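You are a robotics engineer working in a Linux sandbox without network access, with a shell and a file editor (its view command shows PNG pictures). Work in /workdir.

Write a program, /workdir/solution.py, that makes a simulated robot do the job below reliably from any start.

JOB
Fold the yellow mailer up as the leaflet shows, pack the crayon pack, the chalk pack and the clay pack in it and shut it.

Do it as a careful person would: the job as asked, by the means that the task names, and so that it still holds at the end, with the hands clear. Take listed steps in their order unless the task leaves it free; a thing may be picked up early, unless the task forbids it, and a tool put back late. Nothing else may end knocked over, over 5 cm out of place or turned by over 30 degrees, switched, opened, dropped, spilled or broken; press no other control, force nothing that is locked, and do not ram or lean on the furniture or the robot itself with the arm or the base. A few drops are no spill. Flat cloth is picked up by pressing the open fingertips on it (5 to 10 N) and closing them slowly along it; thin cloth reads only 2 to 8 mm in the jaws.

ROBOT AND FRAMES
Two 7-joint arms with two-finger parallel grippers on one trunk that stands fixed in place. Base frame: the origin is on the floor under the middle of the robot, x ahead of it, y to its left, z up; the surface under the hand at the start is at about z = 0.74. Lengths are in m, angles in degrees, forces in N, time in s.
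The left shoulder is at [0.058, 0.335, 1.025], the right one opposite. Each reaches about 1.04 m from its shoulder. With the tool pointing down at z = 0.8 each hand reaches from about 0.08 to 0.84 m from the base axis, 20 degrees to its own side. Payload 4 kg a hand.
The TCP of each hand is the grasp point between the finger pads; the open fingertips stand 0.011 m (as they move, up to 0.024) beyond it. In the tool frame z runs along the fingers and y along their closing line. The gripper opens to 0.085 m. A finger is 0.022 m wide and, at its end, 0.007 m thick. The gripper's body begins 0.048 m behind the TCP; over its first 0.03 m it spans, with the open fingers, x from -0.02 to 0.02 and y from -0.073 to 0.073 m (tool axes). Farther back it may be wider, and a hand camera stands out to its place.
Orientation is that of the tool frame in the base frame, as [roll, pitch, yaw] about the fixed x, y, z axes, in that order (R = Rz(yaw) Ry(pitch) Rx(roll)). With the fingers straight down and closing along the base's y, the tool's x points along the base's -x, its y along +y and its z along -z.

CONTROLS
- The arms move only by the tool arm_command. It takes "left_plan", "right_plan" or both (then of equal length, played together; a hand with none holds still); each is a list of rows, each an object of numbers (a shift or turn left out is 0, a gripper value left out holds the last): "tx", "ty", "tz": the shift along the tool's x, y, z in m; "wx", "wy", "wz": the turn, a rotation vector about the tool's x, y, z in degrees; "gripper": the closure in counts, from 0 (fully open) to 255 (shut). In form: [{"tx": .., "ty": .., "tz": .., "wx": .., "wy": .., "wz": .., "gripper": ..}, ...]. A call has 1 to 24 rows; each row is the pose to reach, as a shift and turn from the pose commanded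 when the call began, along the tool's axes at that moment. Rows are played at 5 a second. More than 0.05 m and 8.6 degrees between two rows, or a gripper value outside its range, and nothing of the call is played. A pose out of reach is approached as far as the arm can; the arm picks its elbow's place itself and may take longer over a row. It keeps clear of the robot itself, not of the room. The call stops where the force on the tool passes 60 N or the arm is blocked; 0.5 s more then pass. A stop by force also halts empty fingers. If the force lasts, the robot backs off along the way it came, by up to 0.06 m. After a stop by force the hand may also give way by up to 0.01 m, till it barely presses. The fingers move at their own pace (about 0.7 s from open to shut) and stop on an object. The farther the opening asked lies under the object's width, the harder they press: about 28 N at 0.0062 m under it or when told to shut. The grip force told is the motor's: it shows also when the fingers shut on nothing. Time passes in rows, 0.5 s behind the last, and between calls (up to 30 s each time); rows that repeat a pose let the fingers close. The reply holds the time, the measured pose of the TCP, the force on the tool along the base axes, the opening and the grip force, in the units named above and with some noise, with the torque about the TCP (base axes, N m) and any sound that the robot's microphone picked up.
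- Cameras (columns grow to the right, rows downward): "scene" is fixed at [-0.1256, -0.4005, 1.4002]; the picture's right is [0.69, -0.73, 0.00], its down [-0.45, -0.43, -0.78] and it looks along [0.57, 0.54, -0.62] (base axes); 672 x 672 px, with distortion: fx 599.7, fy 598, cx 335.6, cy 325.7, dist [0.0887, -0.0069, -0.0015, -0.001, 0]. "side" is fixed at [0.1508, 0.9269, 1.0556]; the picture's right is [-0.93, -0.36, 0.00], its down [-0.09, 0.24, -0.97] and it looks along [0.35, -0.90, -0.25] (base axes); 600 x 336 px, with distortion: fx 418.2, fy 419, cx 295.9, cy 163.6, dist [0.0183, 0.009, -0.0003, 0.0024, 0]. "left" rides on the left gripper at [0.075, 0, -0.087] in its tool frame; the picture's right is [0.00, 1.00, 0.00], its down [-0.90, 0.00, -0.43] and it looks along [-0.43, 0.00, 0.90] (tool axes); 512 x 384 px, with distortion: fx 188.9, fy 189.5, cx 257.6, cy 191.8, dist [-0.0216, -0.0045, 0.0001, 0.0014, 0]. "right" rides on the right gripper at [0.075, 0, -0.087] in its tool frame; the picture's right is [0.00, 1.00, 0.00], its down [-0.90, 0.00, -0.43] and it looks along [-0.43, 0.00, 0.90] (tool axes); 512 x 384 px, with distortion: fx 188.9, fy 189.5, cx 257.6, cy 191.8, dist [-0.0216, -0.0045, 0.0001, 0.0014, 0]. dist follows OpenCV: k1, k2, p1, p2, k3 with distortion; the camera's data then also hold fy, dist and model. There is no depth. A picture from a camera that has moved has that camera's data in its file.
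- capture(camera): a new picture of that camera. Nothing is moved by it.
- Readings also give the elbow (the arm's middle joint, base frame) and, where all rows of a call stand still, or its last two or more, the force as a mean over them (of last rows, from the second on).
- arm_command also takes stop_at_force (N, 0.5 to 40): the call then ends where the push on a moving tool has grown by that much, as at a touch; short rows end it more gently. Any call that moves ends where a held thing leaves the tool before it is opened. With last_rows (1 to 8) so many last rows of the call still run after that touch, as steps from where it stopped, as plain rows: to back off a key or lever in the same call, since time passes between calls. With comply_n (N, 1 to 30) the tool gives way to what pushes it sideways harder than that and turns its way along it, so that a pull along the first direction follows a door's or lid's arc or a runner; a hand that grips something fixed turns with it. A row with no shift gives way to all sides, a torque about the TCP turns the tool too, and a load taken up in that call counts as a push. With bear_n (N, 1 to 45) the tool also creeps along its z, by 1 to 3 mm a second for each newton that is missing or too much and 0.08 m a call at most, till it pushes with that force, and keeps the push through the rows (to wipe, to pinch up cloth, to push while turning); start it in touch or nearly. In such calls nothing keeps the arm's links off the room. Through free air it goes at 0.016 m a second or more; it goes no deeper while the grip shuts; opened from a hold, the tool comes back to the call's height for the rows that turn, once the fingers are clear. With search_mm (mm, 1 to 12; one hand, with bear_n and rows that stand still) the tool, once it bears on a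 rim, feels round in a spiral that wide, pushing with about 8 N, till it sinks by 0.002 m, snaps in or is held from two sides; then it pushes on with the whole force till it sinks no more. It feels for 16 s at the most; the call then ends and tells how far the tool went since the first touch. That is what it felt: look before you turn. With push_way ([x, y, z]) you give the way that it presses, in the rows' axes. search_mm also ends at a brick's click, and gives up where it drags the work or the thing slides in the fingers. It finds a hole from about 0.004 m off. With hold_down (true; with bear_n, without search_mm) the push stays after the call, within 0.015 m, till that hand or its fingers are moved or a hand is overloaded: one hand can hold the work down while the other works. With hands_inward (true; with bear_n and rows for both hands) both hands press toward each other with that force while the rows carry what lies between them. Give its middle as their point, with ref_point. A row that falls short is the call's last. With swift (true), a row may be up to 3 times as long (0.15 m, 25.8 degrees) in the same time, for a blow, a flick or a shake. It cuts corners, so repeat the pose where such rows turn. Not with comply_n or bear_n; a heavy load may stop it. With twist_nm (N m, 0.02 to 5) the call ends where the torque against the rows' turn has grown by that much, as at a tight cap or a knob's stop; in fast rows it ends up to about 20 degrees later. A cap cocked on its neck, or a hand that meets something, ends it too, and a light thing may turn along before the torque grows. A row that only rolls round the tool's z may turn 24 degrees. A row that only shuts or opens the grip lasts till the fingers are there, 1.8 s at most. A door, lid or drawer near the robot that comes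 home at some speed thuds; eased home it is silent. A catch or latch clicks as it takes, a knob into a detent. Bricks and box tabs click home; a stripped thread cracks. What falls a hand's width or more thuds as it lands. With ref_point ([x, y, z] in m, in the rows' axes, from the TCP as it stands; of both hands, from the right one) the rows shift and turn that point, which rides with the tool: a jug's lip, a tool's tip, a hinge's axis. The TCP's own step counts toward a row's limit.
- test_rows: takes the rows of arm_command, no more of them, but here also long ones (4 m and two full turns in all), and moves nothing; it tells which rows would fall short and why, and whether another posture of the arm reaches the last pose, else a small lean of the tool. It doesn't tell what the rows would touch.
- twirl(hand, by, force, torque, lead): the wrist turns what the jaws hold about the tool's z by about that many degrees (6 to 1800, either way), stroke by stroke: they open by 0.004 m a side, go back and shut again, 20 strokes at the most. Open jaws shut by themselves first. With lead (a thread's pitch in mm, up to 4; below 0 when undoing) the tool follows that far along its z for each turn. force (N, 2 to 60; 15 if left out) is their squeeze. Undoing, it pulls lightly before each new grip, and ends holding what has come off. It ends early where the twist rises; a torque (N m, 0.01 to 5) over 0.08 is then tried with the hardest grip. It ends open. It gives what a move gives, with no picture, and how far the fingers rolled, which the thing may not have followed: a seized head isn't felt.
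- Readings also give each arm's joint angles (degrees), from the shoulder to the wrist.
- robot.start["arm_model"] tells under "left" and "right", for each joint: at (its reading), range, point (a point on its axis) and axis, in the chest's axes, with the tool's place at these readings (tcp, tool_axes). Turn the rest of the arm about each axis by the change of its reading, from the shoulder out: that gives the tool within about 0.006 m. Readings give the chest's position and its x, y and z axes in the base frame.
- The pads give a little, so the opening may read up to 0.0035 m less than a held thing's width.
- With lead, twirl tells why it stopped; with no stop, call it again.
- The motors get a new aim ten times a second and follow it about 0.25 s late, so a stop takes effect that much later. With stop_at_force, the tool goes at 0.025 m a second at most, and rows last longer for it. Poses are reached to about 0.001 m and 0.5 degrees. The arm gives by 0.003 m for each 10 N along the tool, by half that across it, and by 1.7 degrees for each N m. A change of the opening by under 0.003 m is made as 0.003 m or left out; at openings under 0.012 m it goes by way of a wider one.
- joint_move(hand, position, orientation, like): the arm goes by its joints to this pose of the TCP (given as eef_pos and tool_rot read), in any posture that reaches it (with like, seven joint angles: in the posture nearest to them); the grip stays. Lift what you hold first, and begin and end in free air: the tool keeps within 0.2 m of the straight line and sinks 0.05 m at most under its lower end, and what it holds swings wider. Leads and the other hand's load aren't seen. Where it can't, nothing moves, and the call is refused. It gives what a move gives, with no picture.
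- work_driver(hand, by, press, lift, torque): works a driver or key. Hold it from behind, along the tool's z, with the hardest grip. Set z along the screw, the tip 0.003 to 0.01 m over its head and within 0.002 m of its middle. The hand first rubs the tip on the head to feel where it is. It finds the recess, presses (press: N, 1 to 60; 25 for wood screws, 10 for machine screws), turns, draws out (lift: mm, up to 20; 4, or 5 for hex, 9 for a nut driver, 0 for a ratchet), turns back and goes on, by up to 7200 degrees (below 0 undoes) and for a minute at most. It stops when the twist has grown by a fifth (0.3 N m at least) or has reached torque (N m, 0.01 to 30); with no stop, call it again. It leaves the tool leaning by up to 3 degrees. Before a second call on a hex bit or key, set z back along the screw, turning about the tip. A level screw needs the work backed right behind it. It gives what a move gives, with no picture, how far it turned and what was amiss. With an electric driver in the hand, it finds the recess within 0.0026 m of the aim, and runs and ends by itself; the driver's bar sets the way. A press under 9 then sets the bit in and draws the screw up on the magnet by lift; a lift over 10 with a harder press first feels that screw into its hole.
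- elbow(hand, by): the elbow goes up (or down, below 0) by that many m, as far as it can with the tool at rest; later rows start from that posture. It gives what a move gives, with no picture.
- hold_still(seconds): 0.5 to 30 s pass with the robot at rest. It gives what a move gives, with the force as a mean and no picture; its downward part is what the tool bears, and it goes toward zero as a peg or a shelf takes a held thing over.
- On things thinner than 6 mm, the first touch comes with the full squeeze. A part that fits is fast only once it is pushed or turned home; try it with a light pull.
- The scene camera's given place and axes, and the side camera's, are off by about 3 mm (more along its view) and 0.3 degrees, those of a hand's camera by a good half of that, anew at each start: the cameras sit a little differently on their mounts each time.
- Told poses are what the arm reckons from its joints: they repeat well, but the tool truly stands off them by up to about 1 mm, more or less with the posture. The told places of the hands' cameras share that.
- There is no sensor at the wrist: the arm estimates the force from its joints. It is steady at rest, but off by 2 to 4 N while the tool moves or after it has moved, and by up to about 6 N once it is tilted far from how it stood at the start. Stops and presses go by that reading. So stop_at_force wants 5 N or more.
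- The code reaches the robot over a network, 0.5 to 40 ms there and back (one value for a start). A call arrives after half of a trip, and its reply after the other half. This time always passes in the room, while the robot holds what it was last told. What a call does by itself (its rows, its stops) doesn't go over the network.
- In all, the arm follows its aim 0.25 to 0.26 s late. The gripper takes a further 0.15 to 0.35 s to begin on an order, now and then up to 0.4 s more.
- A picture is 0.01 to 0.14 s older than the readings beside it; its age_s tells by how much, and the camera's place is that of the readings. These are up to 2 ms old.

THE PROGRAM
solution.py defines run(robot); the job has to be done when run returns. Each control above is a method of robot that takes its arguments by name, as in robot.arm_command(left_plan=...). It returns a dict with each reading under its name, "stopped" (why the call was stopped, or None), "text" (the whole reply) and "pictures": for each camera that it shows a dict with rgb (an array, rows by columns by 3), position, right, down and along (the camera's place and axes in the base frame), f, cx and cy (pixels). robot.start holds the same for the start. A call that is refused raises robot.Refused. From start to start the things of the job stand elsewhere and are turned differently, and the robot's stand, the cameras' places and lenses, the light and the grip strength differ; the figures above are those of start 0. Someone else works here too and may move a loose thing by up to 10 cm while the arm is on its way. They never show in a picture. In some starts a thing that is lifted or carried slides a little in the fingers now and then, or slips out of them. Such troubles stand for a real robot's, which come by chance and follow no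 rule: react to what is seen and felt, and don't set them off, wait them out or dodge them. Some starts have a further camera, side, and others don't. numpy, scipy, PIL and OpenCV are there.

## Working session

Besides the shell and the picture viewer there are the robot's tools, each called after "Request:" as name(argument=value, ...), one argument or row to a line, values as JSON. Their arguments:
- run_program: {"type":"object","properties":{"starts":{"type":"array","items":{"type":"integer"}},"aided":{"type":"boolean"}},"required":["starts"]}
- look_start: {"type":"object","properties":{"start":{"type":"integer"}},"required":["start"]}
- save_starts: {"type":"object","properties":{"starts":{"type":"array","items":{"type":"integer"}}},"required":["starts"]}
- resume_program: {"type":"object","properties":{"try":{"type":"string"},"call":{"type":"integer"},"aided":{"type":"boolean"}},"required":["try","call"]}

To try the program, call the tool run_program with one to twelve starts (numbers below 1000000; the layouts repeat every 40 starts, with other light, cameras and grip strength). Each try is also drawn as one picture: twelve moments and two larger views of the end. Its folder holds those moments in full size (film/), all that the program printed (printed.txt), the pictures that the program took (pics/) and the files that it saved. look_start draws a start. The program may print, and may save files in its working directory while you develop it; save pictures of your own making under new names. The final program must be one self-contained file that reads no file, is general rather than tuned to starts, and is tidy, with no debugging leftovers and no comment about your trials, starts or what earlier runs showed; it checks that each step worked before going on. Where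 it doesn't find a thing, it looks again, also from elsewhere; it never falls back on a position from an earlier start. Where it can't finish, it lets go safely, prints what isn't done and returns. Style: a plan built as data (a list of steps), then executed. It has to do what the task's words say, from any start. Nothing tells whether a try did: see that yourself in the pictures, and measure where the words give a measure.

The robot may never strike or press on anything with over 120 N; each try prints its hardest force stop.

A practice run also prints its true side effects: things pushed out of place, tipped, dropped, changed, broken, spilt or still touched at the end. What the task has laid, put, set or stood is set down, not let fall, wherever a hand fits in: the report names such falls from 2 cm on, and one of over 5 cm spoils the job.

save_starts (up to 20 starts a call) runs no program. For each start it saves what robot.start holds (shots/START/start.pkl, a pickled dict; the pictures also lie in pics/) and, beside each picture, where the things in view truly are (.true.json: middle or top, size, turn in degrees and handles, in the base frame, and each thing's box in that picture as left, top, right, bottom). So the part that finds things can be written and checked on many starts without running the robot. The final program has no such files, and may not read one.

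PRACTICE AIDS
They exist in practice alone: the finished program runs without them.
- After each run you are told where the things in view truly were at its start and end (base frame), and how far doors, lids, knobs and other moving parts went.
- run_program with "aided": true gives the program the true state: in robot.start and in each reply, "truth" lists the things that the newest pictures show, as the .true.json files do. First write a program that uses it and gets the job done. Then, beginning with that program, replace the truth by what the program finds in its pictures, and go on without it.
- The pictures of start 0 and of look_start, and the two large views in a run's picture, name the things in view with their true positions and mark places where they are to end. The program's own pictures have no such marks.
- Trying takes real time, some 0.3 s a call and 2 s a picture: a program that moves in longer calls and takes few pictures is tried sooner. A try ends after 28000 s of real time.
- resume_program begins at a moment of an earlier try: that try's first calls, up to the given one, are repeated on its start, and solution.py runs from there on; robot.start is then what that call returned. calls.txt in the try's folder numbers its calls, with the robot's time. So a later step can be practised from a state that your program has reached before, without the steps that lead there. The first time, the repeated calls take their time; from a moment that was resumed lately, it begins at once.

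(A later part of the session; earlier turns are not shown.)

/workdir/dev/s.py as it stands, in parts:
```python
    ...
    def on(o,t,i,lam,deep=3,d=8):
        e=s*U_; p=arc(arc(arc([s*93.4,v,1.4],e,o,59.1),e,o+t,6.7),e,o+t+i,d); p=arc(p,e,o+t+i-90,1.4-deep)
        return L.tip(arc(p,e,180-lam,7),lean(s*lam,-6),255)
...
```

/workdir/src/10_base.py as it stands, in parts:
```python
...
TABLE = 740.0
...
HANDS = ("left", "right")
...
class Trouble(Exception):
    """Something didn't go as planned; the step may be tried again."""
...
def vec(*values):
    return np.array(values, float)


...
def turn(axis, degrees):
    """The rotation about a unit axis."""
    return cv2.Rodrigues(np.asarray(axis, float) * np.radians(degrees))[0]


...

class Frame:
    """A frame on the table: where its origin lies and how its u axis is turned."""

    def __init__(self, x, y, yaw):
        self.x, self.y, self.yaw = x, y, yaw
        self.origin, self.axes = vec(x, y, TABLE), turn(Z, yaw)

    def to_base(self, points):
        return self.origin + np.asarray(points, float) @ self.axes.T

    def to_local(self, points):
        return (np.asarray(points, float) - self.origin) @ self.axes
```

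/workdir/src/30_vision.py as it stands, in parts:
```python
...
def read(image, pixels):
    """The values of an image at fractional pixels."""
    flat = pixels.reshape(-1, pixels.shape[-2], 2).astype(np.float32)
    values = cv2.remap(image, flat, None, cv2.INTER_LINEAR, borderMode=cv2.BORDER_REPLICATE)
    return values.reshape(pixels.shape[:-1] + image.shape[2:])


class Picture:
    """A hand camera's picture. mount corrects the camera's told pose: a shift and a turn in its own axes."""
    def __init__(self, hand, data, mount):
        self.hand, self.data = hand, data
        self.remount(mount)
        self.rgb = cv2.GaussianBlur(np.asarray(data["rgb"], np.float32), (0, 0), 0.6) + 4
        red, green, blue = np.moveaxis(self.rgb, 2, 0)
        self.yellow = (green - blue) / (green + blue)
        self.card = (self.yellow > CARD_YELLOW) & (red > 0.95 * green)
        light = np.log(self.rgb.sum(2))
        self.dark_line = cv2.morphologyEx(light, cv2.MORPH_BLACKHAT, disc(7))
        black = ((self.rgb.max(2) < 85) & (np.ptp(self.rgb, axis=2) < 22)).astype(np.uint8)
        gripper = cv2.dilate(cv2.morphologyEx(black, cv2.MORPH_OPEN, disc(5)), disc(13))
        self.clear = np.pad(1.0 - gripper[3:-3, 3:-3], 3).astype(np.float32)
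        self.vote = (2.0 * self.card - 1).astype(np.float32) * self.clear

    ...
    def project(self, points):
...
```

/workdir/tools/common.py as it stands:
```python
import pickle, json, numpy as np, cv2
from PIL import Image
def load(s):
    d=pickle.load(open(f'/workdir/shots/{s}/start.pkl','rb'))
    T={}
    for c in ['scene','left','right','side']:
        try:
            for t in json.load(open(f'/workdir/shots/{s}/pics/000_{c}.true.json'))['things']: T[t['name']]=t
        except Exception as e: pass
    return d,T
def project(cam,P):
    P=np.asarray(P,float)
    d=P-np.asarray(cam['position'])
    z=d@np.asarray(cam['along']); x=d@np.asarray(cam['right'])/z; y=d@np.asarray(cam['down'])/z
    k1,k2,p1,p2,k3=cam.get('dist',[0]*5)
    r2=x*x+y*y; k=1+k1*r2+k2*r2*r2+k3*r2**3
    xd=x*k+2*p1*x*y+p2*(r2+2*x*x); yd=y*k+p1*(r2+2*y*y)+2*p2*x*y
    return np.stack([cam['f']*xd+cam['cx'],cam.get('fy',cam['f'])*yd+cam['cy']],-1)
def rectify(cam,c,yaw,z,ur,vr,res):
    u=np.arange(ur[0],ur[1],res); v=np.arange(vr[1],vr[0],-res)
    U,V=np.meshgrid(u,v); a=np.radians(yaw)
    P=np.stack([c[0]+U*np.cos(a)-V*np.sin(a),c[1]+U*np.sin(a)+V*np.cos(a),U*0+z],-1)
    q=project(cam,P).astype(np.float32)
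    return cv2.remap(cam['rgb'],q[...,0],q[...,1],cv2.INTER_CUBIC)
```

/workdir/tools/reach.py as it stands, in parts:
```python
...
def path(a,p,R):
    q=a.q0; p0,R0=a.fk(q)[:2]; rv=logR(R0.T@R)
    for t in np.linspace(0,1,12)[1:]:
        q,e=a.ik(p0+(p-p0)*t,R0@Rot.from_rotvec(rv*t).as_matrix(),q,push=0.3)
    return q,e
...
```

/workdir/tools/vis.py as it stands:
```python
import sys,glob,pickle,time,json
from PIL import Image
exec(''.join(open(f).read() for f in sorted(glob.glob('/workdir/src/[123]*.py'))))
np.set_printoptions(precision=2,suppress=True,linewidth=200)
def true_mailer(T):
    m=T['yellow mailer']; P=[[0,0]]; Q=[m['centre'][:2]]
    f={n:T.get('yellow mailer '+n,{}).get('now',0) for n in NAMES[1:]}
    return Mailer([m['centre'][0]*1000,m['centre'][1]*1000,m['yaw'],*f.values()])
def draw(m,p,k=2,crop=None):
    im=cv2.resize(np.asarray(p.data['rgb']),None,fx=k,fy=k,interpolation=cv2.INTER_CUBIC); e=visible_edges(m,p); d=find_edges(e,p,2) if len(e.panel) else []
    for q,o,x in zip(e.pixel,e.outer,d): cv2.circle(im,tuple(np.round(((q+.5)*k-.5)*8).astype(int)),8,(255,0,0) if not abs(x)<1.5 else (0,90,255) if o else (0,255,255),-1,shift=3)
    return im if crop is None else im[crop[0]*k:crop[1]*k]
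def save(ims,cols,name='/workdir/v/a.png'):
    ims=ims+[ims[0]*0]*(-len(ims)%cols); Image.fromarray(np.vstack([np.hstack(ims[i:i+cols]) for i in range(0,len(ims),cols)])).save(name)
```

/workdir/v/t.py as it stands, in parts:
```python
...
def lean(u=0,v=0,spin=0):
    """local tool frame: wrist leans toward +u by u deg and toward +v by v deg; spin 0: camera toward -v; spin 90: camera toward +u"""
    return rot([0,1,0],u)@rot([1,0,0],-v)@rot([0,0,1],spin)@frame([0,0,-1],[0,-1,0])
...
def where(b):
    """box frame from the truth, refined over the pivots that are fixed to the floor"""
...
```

View /workdir/v/a.png

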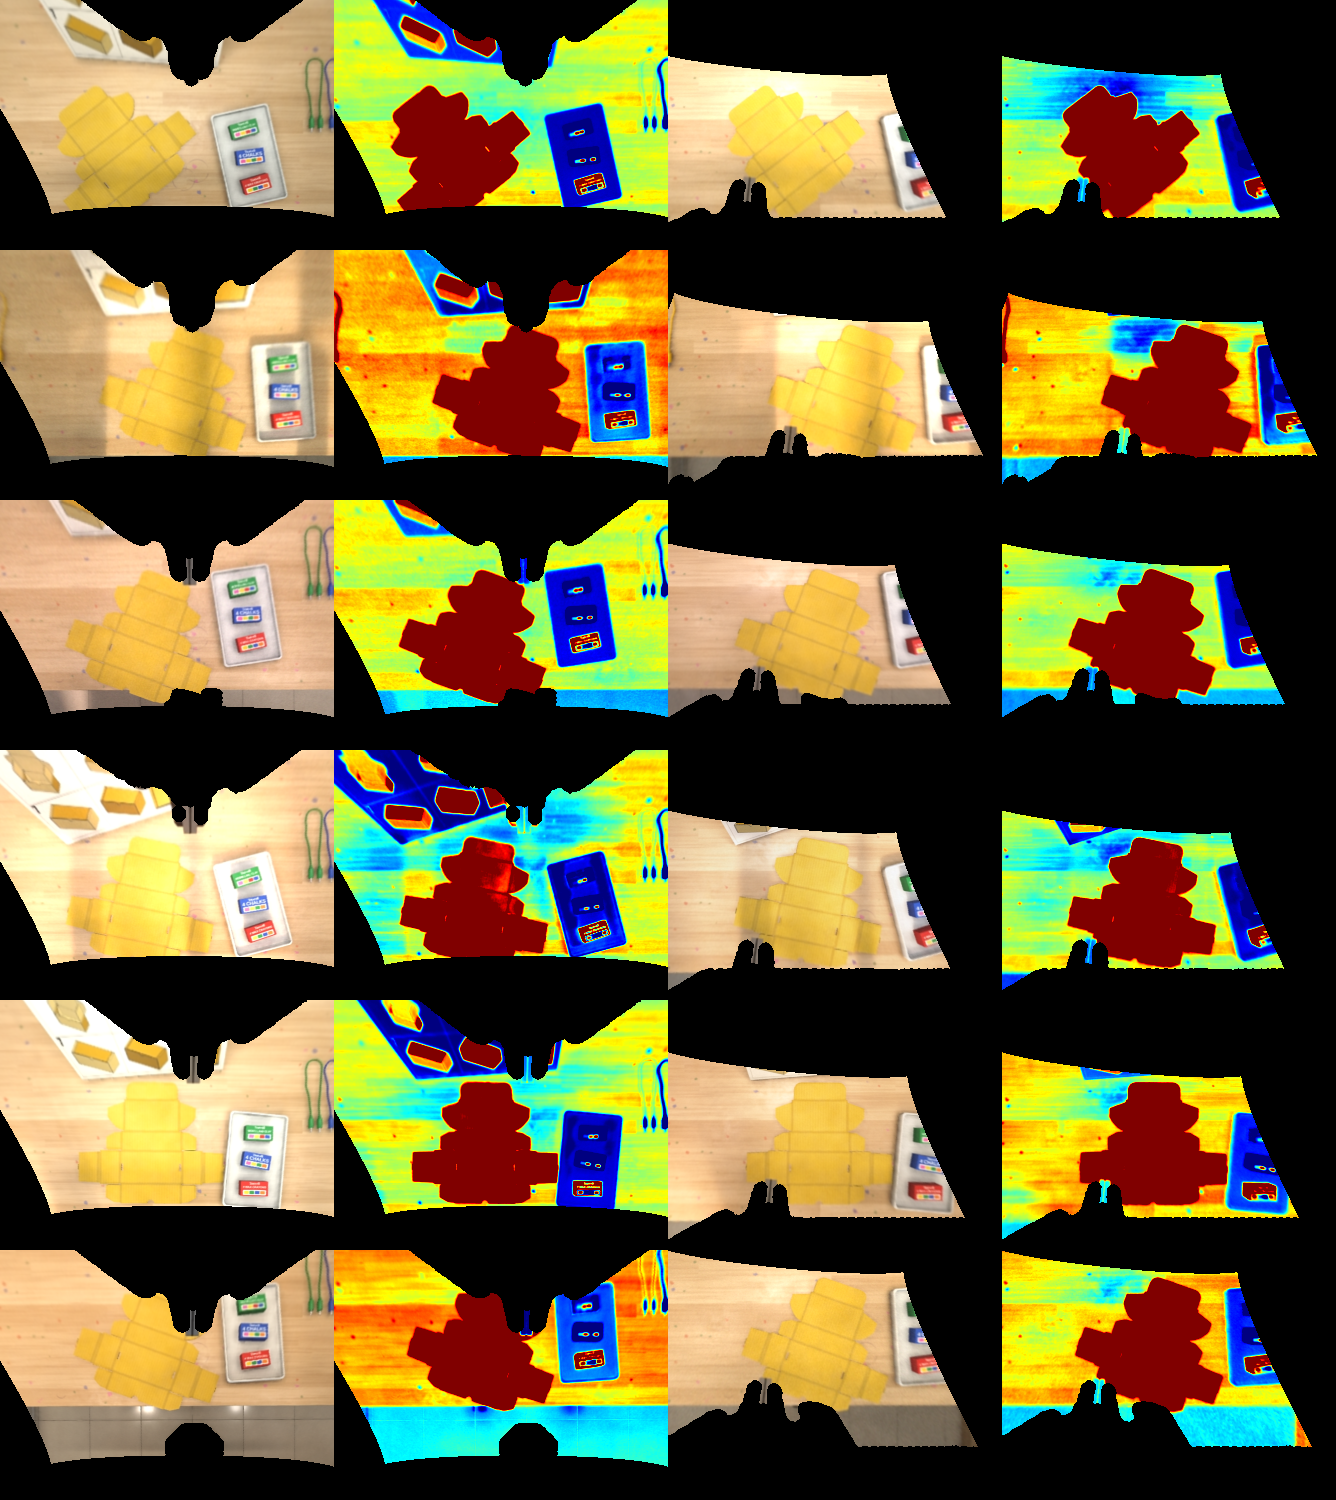

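```bash
cd /workdir; cat > src/34_table.py <<'E'
class TableMap:
    """Where the table is free: bare wood, or the blank lying on it. What no picture shows isn't free."""
    STEP = 3.0
    CORNER = vec(100, -450)

    def __init__(self, pictures):
        rows, columns = np.mgrid[:290, :380]
        grid = np.stack([self.CORNER[0] + self.STEP * rows, self.CORNER[1] + self.STEP * columns, TABLE + 0 * rows], -1)
        warmth = np.zeros(rows.shape)
        for picture in pictures:
            pixels = picture.project(grid)
            red, _, blue = np.moveaxis(read(picture.rgb, pixels), -1, 0)
            warmth = np.maximum(warmth, (red - blue) / (red + blue) * (read(picture.clear, pixels) > 0.99))
        wood = np.median(warmth[(warmth > 0.12) & (warmth < 0.38)])
        taken = warmth < 0.58 * wood
        _, labels, stats, _ = cv2.connectedComponentsWithStats(taken.astype(np.uint8))
        free = ~taken | (stats[labels, cv2.CC_STAT_AREA] < 60)
        _, labels, stats, _ = cv2.connectedComponentsWithStats(free.astype(np.uint8), connectivity=4)
        free = labels == 1 + stats[1:, cv2.CC_STAT_AREA].argmax()
        width = free.sum(1)
        first = int(np.argmax(width > 0.6 * width.max()))
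        self.edge = self.CORNER[0] + self.STEP * first
        free[:first + 3] = True
        inside, outside = (cv2.distanceTransform(part.astype(np.uint8), cv2.DIST_L2, 5) for part in (free, ~free))
        self.distance = self.STEP * (inside - outside)

    def gap(self, points):
        """How far points lie from the things on the table."""
        return read(self.distance, ((points[..., :2] - self.CORNER) / self.STEP)[..., ::-1])


E
python3 - <<'E'
s=open('/workdir/src/30_vision.py').read()
s=s.replace('''        gripper = cv2.dilate(''','''        column, row = int(data["cx"]), int(data["cy"])
        black[row + 16:, column - 12:column + 12] = 1
        gripper = cv2.dilate(''')
open('/workdir/src/30_vision.py','w').write(s)
E
cat > v/t2.py <<'E'
exec(open('/workdir/tools/vis.py').read())
ims=[]
for f in sorted(glob.glob('runs/057*/shots.pkl')):
    S,T=pickle.load(open(f,'rb')); P=[Picture(HANDS[i%2],d,np.zeros(6)) for i,d in enumerate(S)]; M=TableMap(P)
    xs=np.arange(400,950.); far=[xs[np.argmax(M.gap(np.c_[xs,0*xs+y])<0)] for y in (120,200,280)]
    ys=np.arange(300,-400,-1.); side=[ys[np.argmax(M.gap(np.c_[0*ys+x,ys])<0)] for x in (M.edge+110,430)]
    print(f[13:16],'edge',M.edge,'room',np.array(far)-M.edge,'tray y',side)
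    ims.append(cv2.applyColorMap(np.clip(M.distance*2+100,0,255).astype(np.uint8)*(M.distance>0),cv2.COLORMAP_BONE)[::-1,::-1])
save(ims,4)
E
python3 v/t2.py
```

```text
t0/ edge 199.0 room [464. 470. 476.] tray y [np.float64(-80.0), np.float64(-56.0)]
t15 edge 232.0 room [434. 428. 426.] tray y [np.float64(-178.0), np.float64(-173.0)]
t16 edge 274.0 room [470. 443. 476.] tray y [np.float64(-74.0), np.float64(-65.0)]
t2/ edge 190.0 room [473. 446. 419.] tray y [np.float64(-98.0), np.float64(-65.0)]
t26 edge 196.0 room [434. 428. 422.] tray y [np.float64(-80.0), np.float64(-89.0)]
t28 edge 379.0 room [431. 463. 479.] tray y [np.float64(-83.0), np.float64(300.0)]
t39 edge 232.0 room [476. 464. 454.] tray y [np.float64(-75.0), np.float64(-26.0)]
t4/ edge 232.0 room [491. 470. 449.] tray y [np.float64(25.0), np.float64(31.0)]
t7/ edge 199.0 room [449. 431. 410.] tray y [np.float64(-92.0), np.float64(-101.0)]
t8/ edge 190.0 room [482. 482. 485.] tray y [np.float64(-92.0), np.float64(-62.0)]
```

View /workdir/v/a.png

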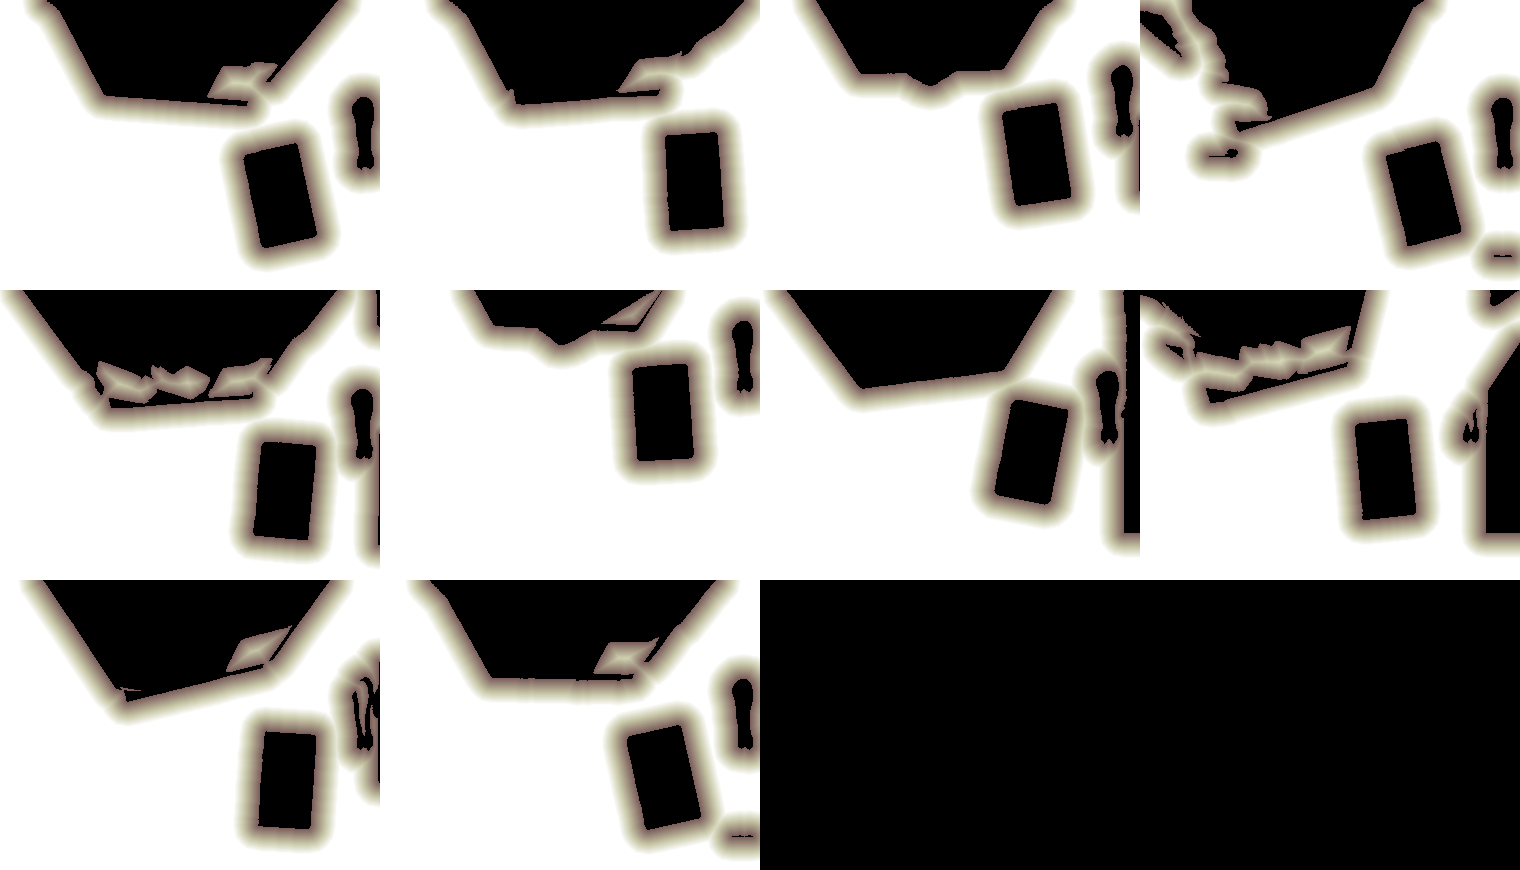

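```bash
cd /workdir; python3 - <<'E'
s=open('src/34_table.py').read()
s=s.replace('''            red, _, blue = np.moveaxis(read(picture.rgb, pixels), -1, 0)
            warmth = np.maximum(warmth, (red - blue) / (red + blue) * (read(picture.clear, pixels) > 0.99))
''','''            red, green, blue = np.moveaxis(read(picture.rgb, pixels), -1, 0)
            seen = np.maximum((red - blue) / (red + blue), 1.7 * (green - blue) / (green + blue))
            warmth = np.maximum(warmth, seen * (read(picture.clear, pixels) > 0.99))
''').replace("< 60)","< 350)")
open('src/34_table.py','w').write(s)
s=open('src/10_base.py').read()
s=s[:s.index('class Frame')]+'''def lean(u=0, v=0, spin=0):
    """Tool axes with the fingers down and the wrist leaning toward +u and +v. Without spin the jaws
    close along u and the camera is on the robot's side."""
    return turn(V, u) @ turn(U, -v) @ turn(Z, spin) @ np.column_stack([-V, -U, -Z])


def lead(axes, way):
    """The corner of the shut fingertips that leads along a way, from their middle."""
    shares = way @ axes[:, :2]
    return axes[:, :2] @ (np.where(np.abs(shares) > 1e-3, np.sign(shares), 0) * (11, 7))


def thickness(axes, way):
    """How far the shut fingers, which widen behind their tips, stand out along a way."""
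    corners = np.array([(x, s * y, z) for x in (-11, 11) for s in (-1, 1) for y, z in ((7, 0), (12, -6))])
    return (corners @ axes.T @ way).max()


def give(axes, force):
    """How much farther the arm has to aim in order to push with a force."""
    return axes @ ((0.72, 0.72, 0.31) * (force @ axes))


def finger_length(opening):
    """How far the fingertips stand beyond the TCP."""
    return np.sqrt(57.5 ** 2 - (opening / 2 - 5.7) ** 2) - 33.2


Pose = namedtuple("Pose", "place axes opening")


class Frame:
    """A frame on the table: where its origin lies and how its u axis is turned."""

    def __init__(self, x, y, yaw):
        self.x, self.y, self.yaw = x, y, yaw
        self.origin, self.axes = vec(x, y, TABLE), turn(Z, yaw)

    def to_base(self, points):
        return self.origin + np.asarray(points, float) @ self.axes.T

    def to_local(self, points):
        return (np.asarray(points, float) - self.origin) @ self.axes

    def tip(self, point, axes, opening=0.0, width=None):
        """The pose with the middle of the fingertips at a point. width is that of a thing which keeps
        the jaws from reaching their opening."""
        back = finger_length(opening if width is None else width) * axes[:, 2]
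        return Pose(self.to_base(np.asarray(point, float) - back), self.axes @ axes, opening)

    def low(self, point, axes, opening=0.0, width=None):
        """The same, with the fingertips' lowest corner at the point's height."""
        return self.tip(np.asarray(point, float) - lead(axes, -Z)[2] * Z, axes, opening, width)


'''
open('src/10_base.py','w').write(s)
E
cat > src/40_arms.py <<'E'
# ---------------------------------------------------------------- the arms

FULL_OPENING = 85.2
ROWS_A_CALL = 20


class Arms:
    """Moves the hands through poses in the base frame, and keeps what they were last told and what they read."""

    def __init__(self, robot):
        self.robot, self.reading, self.clicks = robot, dict(robot.start), 0
        self.aim = {hand: self.measured(hand) for hand in HANDS}

    def call(self, control, **arguments):
        try:
            reply = getattr(self.robot, control)(**arguments)
        except self.robot.Refused as refusal:
            raise Trouble(f"{control} was refused: {refusal}") from None
        self.reading.update(reply)
        self.clicks += "click" in reply["text"]
        return reply

    def measured(self, hand):
        axes = Rotation.from_euler("xyz", self.reading[f"{hand}_tool_rot"], degrees=True).as_matrix()
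        return Pose(1000 * np.array(self.reading[f"{hand}_eef_pos"], float), axes, self.opening(hand))

    def opening(self, hand):
        return 1000 * self.reading[f"{hand}_opening"]

    def fingertips(self, hand):
        pose = self.measured(hand)
        return pose.place + finger_length(0) * pose.axes[:, 2]

    def force(self, hand):
        return np.array(self.reading[f"{hand}_ft_force"], float)

    def unload(self):
        """After a stop both hands are told to stay where they are."""
        self.aim = {hand: self.measured(hand)._replace(opening=aim.opening) for hand, aim in self.aim.items()}

    def take_posture(self, hand, place, joints):
        self.call("joint_move", hand=hand, position=[x / 1000 for x in place], orientation=[180, 0, 180], like=joints)
        self.unload()

    def move(self, hand, *way, step=40):
        self.move_both({hand: way}, step)

    def move_both(self, ways, step=40):
        """Lead each hand through its way in rows of at most step. The hands pass their poses together."""
        paths = {hand: [self.aim[hand]] for hand in ways}
        for k in range(max(map(len, ways.values()))):
            legs = {hand: (paths[hand][-1], way[min(k, len(way) - 1)]) for hand, way in ways.items()}
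            turns = {hand: Rotation.from_matrix(a.axes.T @ b.axes).as_rotvec() for hand, (a, b) in legs.items()}
            length = max(max(np.linalg.norm(b.place - a.place) / step, np.degrees(np.linalg.norm(turns[hand])) / 8)
                         for hand, (a, b) in legs.items())
            for share in np.linspace(0, 1, max(1, int(np.ceil(length - 1e-6))) + 1)[1:]:
                for hand, (a, b) in legs.items():
                    axes = a.axes @ Rotation.from_rotvec(share * turns[hand]).as_matrix()
                    paths[hand].append(Pose(a.place + share * (b.place - a.place), axes, b.opening))
        self.play({hand: path[1:] for hand, path in paths.items()})

    def row(self, hand, pose):
        aim = self.aim[hand]
        shift = (pose.place - aim.place) @ aim.axes / 1000
        twist = Rotation.from_matrix(aim.axes.T @ pose.axes).as_rotvec(degrees=True)
        closure = np.clip(255 * (1 - pose.opening / FULL_OPENING), 0, 255)
        return dict(zip(("tx", "ty", "tz", "wx", "wy", "wz", "gripper"), map(float, (*shift, *twist, closure))))

    def play(self, paths):
        while any(paths.values()):
            parts = {hand: path[:ROWS_A_CALL] for hand, path in paths.items()}
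            reply = self.call("arm_command", **{f"{hand}_plan": [self.row(hand, pose) for pose in part]
                                                for hand, part in parts.items()})
            stopped, aims = reply["stopped"], dict(self.aim)
            if stopped:
                self.unload()
                if "held thing" not in stopped:
                    raise Trouble(stopped)
                # Card that slides out from between the jaws stops a call, too; both hands go on.
                done = int(stopped.split("row ")[1].split()[0]) - 1
                left = len(max(paths.values(), key=len)) - done
                paths = {hand: paths[hand][done:] if hand in paths else [aims[hand]] * left for hand in HANDS}
                continue
            for hand, part in parts.items():
                self.aim[hand] = part[-1]
                short = np.linalg.norm(self.measured(hand).place - part[-1].place)
                if "out of reach" in reply["text"] and short > 3 + 0.8 * np.linalg.norm(self.force(hand)):
                    self.unload()
                    raise Trouble(f"the {hand} hand can't reach its place")
            paths = {hand: path[ROWS_A_CALL:] for hand, path in paths.items()}


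E
grep -n "out of reach\|short by" -r runs/*/printed.txt | cut -c1-60 | head -3; grep -h "STOP" runs/*/printed.txt | cut -c1-80 | sed 's/row [0-9]*/row N/' | sort | uniq -c; sed -n 94,145p tools/sim.py | cut -c1-260; tail -9 tools/sim.py | cut -c1-260
```

```text
runs/057_start27/printed.txt:14:RuntimeError: short left tim
runs/057_start5/printed.txt:14:RuntimeError: short right tim
      1 STOP stopped in row N (left hand): the force on the tool passed its limit at 62
      1 STOP stopped in row N (left hand): the force on the tool passed its limit at 72 
      1 STOP stopped in row N (left hand): the held thing left the tool; the commanded p
      1 STOP stopped in row N (right hand): the arm was blocked; the commanded pose is 
      1 STOP stopped in row N (right hand): the arm was blocked; the commanded pose is n
      1 STOP stopped in row N (right hand): the held thing left the tool; the comma
      8 STOP stopped in row N (right hand): the held thing left the tool; the commanded 
    def truth(s):
        d=s.d; out=[]; f=d.body('floor'); R=f.xmat.reshape(3,3)
        def thing(n,b,e=(0,0,0)): R=b.xmat.reshape(3,3); return dict(name=n,centre=(b.xpos+[e[0]/1000,e[1]/1000,0]).round(4).tolist(),yaw=round(float(np.degrees(np.arctan2(R[1,0],R[0,0])))+e[2],1),tilt=round(float(np.degrees(np.arccos(min(1,R[2,2])))),1))
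        out.append(thing('yellow mailer',f,s.err)); Re=rot([0,0,1],s.err[2])@R
        for n,a in zip(s.names,s.qa): out.append(dict(name='yellow mailer '+n,now=round(float(np.degrees(d.qpos[a])),1),pivot=(A(out[0]['centre'])+Re@A([*PAN[n][1],0])/1000).tolist()))
        return out+[thing(n,d.body(n)) for n in ('crayon pack','chalk pack','clay pack')]
    def rep(s,stopped=None):
        r=dict(time=s.d.time,stopped=stopped,text='',pictures=s.start['pictures'],truth=s.truth())
        for h in s.arm:
            b=s.d.body(h+'tcp'); r.update({h+'_eef_pos':b.xpos.copy(),h+'_tool_rot':Rot.from_matrix(b.xmat.reshape(3,3)).as_euler('xyz',degrees=True),h+'_ft_force':s.force(h),h+'_ft_torque':[0,0,0],h+'_opening':2*s.d.qpos[s.hq[h]+6],h+'_joint angles':np.degree
        return r
    def arm_command(s,left_plan=None,right_plan=None,stop_at_force=None,**kw):
        s.n+=1; plans={h:p for h,p in (('left',left_plan),('right',right_plan)) if p}; base=dict(s.pose); msg=set(); s.touch={}; stopped=None; f0={h:s.force(h) for h in plans}; arms=1e9
        for i in range(len(next(iter(plans.values())))):
            J={}; n=20
            for h,pl in plans.items():
                r=pl[i]; p0,R0=base[h]; p=p0+R0@A([r.get(k,0) for k in('tx','ty','tz')]); R=R0@Rot.from_rotvec(np.radians([r.get(k,0) for k in('wx','wy','wz')])).as_matrix()
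                step=np.linalg.norm(p-s.pose[h][0]); w=logR(s.pose[h][1].T@R)
                if step>0.0501 or np.degrees(np.linalg.norm(w))>(24 if np.hypot(w[0],w[1])<1e-3 else 8.61): raise s.Refused('row too long')
                if stop_at_force: n=max(n,int(step/0.025*100))
                s.q[h],e=s.arm[h].ik(p,R,s.q[h],push=0.15); s.pose[h]=(p,R)
                if 'gripper' in r: s.aim[h]=42.6*(1-r['gripper']/255)-(2 if r['gripper']>=255 else 0)
                mg=np.degrees(np.minimum(s.q[h]-s.arm[h].lo,s.arm[h].hi-s.q[h]))
                if e>1e-3: msg.add(f'{h} UNREACHABLE j{mg.argmin()+1}')
                elif mg.min()<4: msg.add(f'{h} near limit j{mg.argmin()+1}')
                k=0 if h=='left' else 10; J[h]=(k,s.d.ctrl[k:k+6].copy(),s.joints(h,p,R))
            segs=[np.vstack([np.linspace(P[a],P[b],8) for a,b in ((1,3),(3,5),(5,6))]) for P in (s.arm[h].fk(s.q[h])[2] for h in s.arm)]
            arms=min(arms,np.linalg.norm(segs[0][:,None]-segs[1],axis=2).min()*1000-95)
            for t in range(1,n+1):
                for k,a,b in J.values(): s.d.ctrl[k:k+6]=a+(b-a)*t/n
                s.tick()
                if t%5==0:
                    s.contacts()
                    for h in plans:
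                        F=s.force(h); s.hard=max(s.hard,np.linalg.norm(F))
                        if np.linalg.norm(F)>60 or (stop_at_force and np.linalg.norm(F-f0[h])>stop_at_force): stopped=h+' force'
                if stopped: break
            if stopped:
                for h,(k,a,b) in J.items():
                    s.d.ctrl[k:k+6]=s.d.qpos[s.hq[h]:s.hq[h]+6]; B=s.d.body(h+'tcp'); s.pose[h]=(B.xpos.copy(),B.xmat.reshape(3,3).copy())
                break
        for t in range(30): s.tick()
        s.contacts()
        if arms<10: msg.add('arms %.0f'%arms)
        odd={k:round(float(v),1) for k,v in s.touch.items() if not(':pad>' in k and k[6:8] not in('l:','r:'))}
        if msg or odd: s.say('call',s.n,sorted(msg),odd)
        return s.rep(stopped)
    def capture(s,camera): s.n+=1; return s.rep()
    def hold_still(s,seconds):
        for t in range(int(seconds*100)): s.tick()
        return s.rep()
    def snap(s,tag='',views=((-60,30),),size=300,span=400,at=(0,0,0),hide=()):
            E=(I!=np.roll(I,1,0))|(I!=np.roll(I,1,1)); im[E]=im[E]//2; cv2.putText(im,str(tag),(3,13),0,0.45,(200,0,0)); s.pics.append(im)
    def save(s,cols=5):
        if s.pics:
            P=s.pics+[s.pics[0]*0]*(-len(s.pics)%cols); Image.fromarray(np.vstack([np.hstack(P[i:i+cols]) for i in range(0,len(P),cols)])).save('/workdir/v/s.png')
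if __name__=='__main__':
    ns={}; exec(open(sys.argv[2] if len(sys.argv)>2 else '/workdir/solution.py').read(),ns); t=time.time()
    f=Sim(int(sys.argv[1]),**ns.get('SIM',{}))
    try: ns['run'](f)
    finally: f.save(); print('sim',f.n,'calls',round(f.d.time),'s; real',round(time.time()-t),'hardest',round(f.hard))
```

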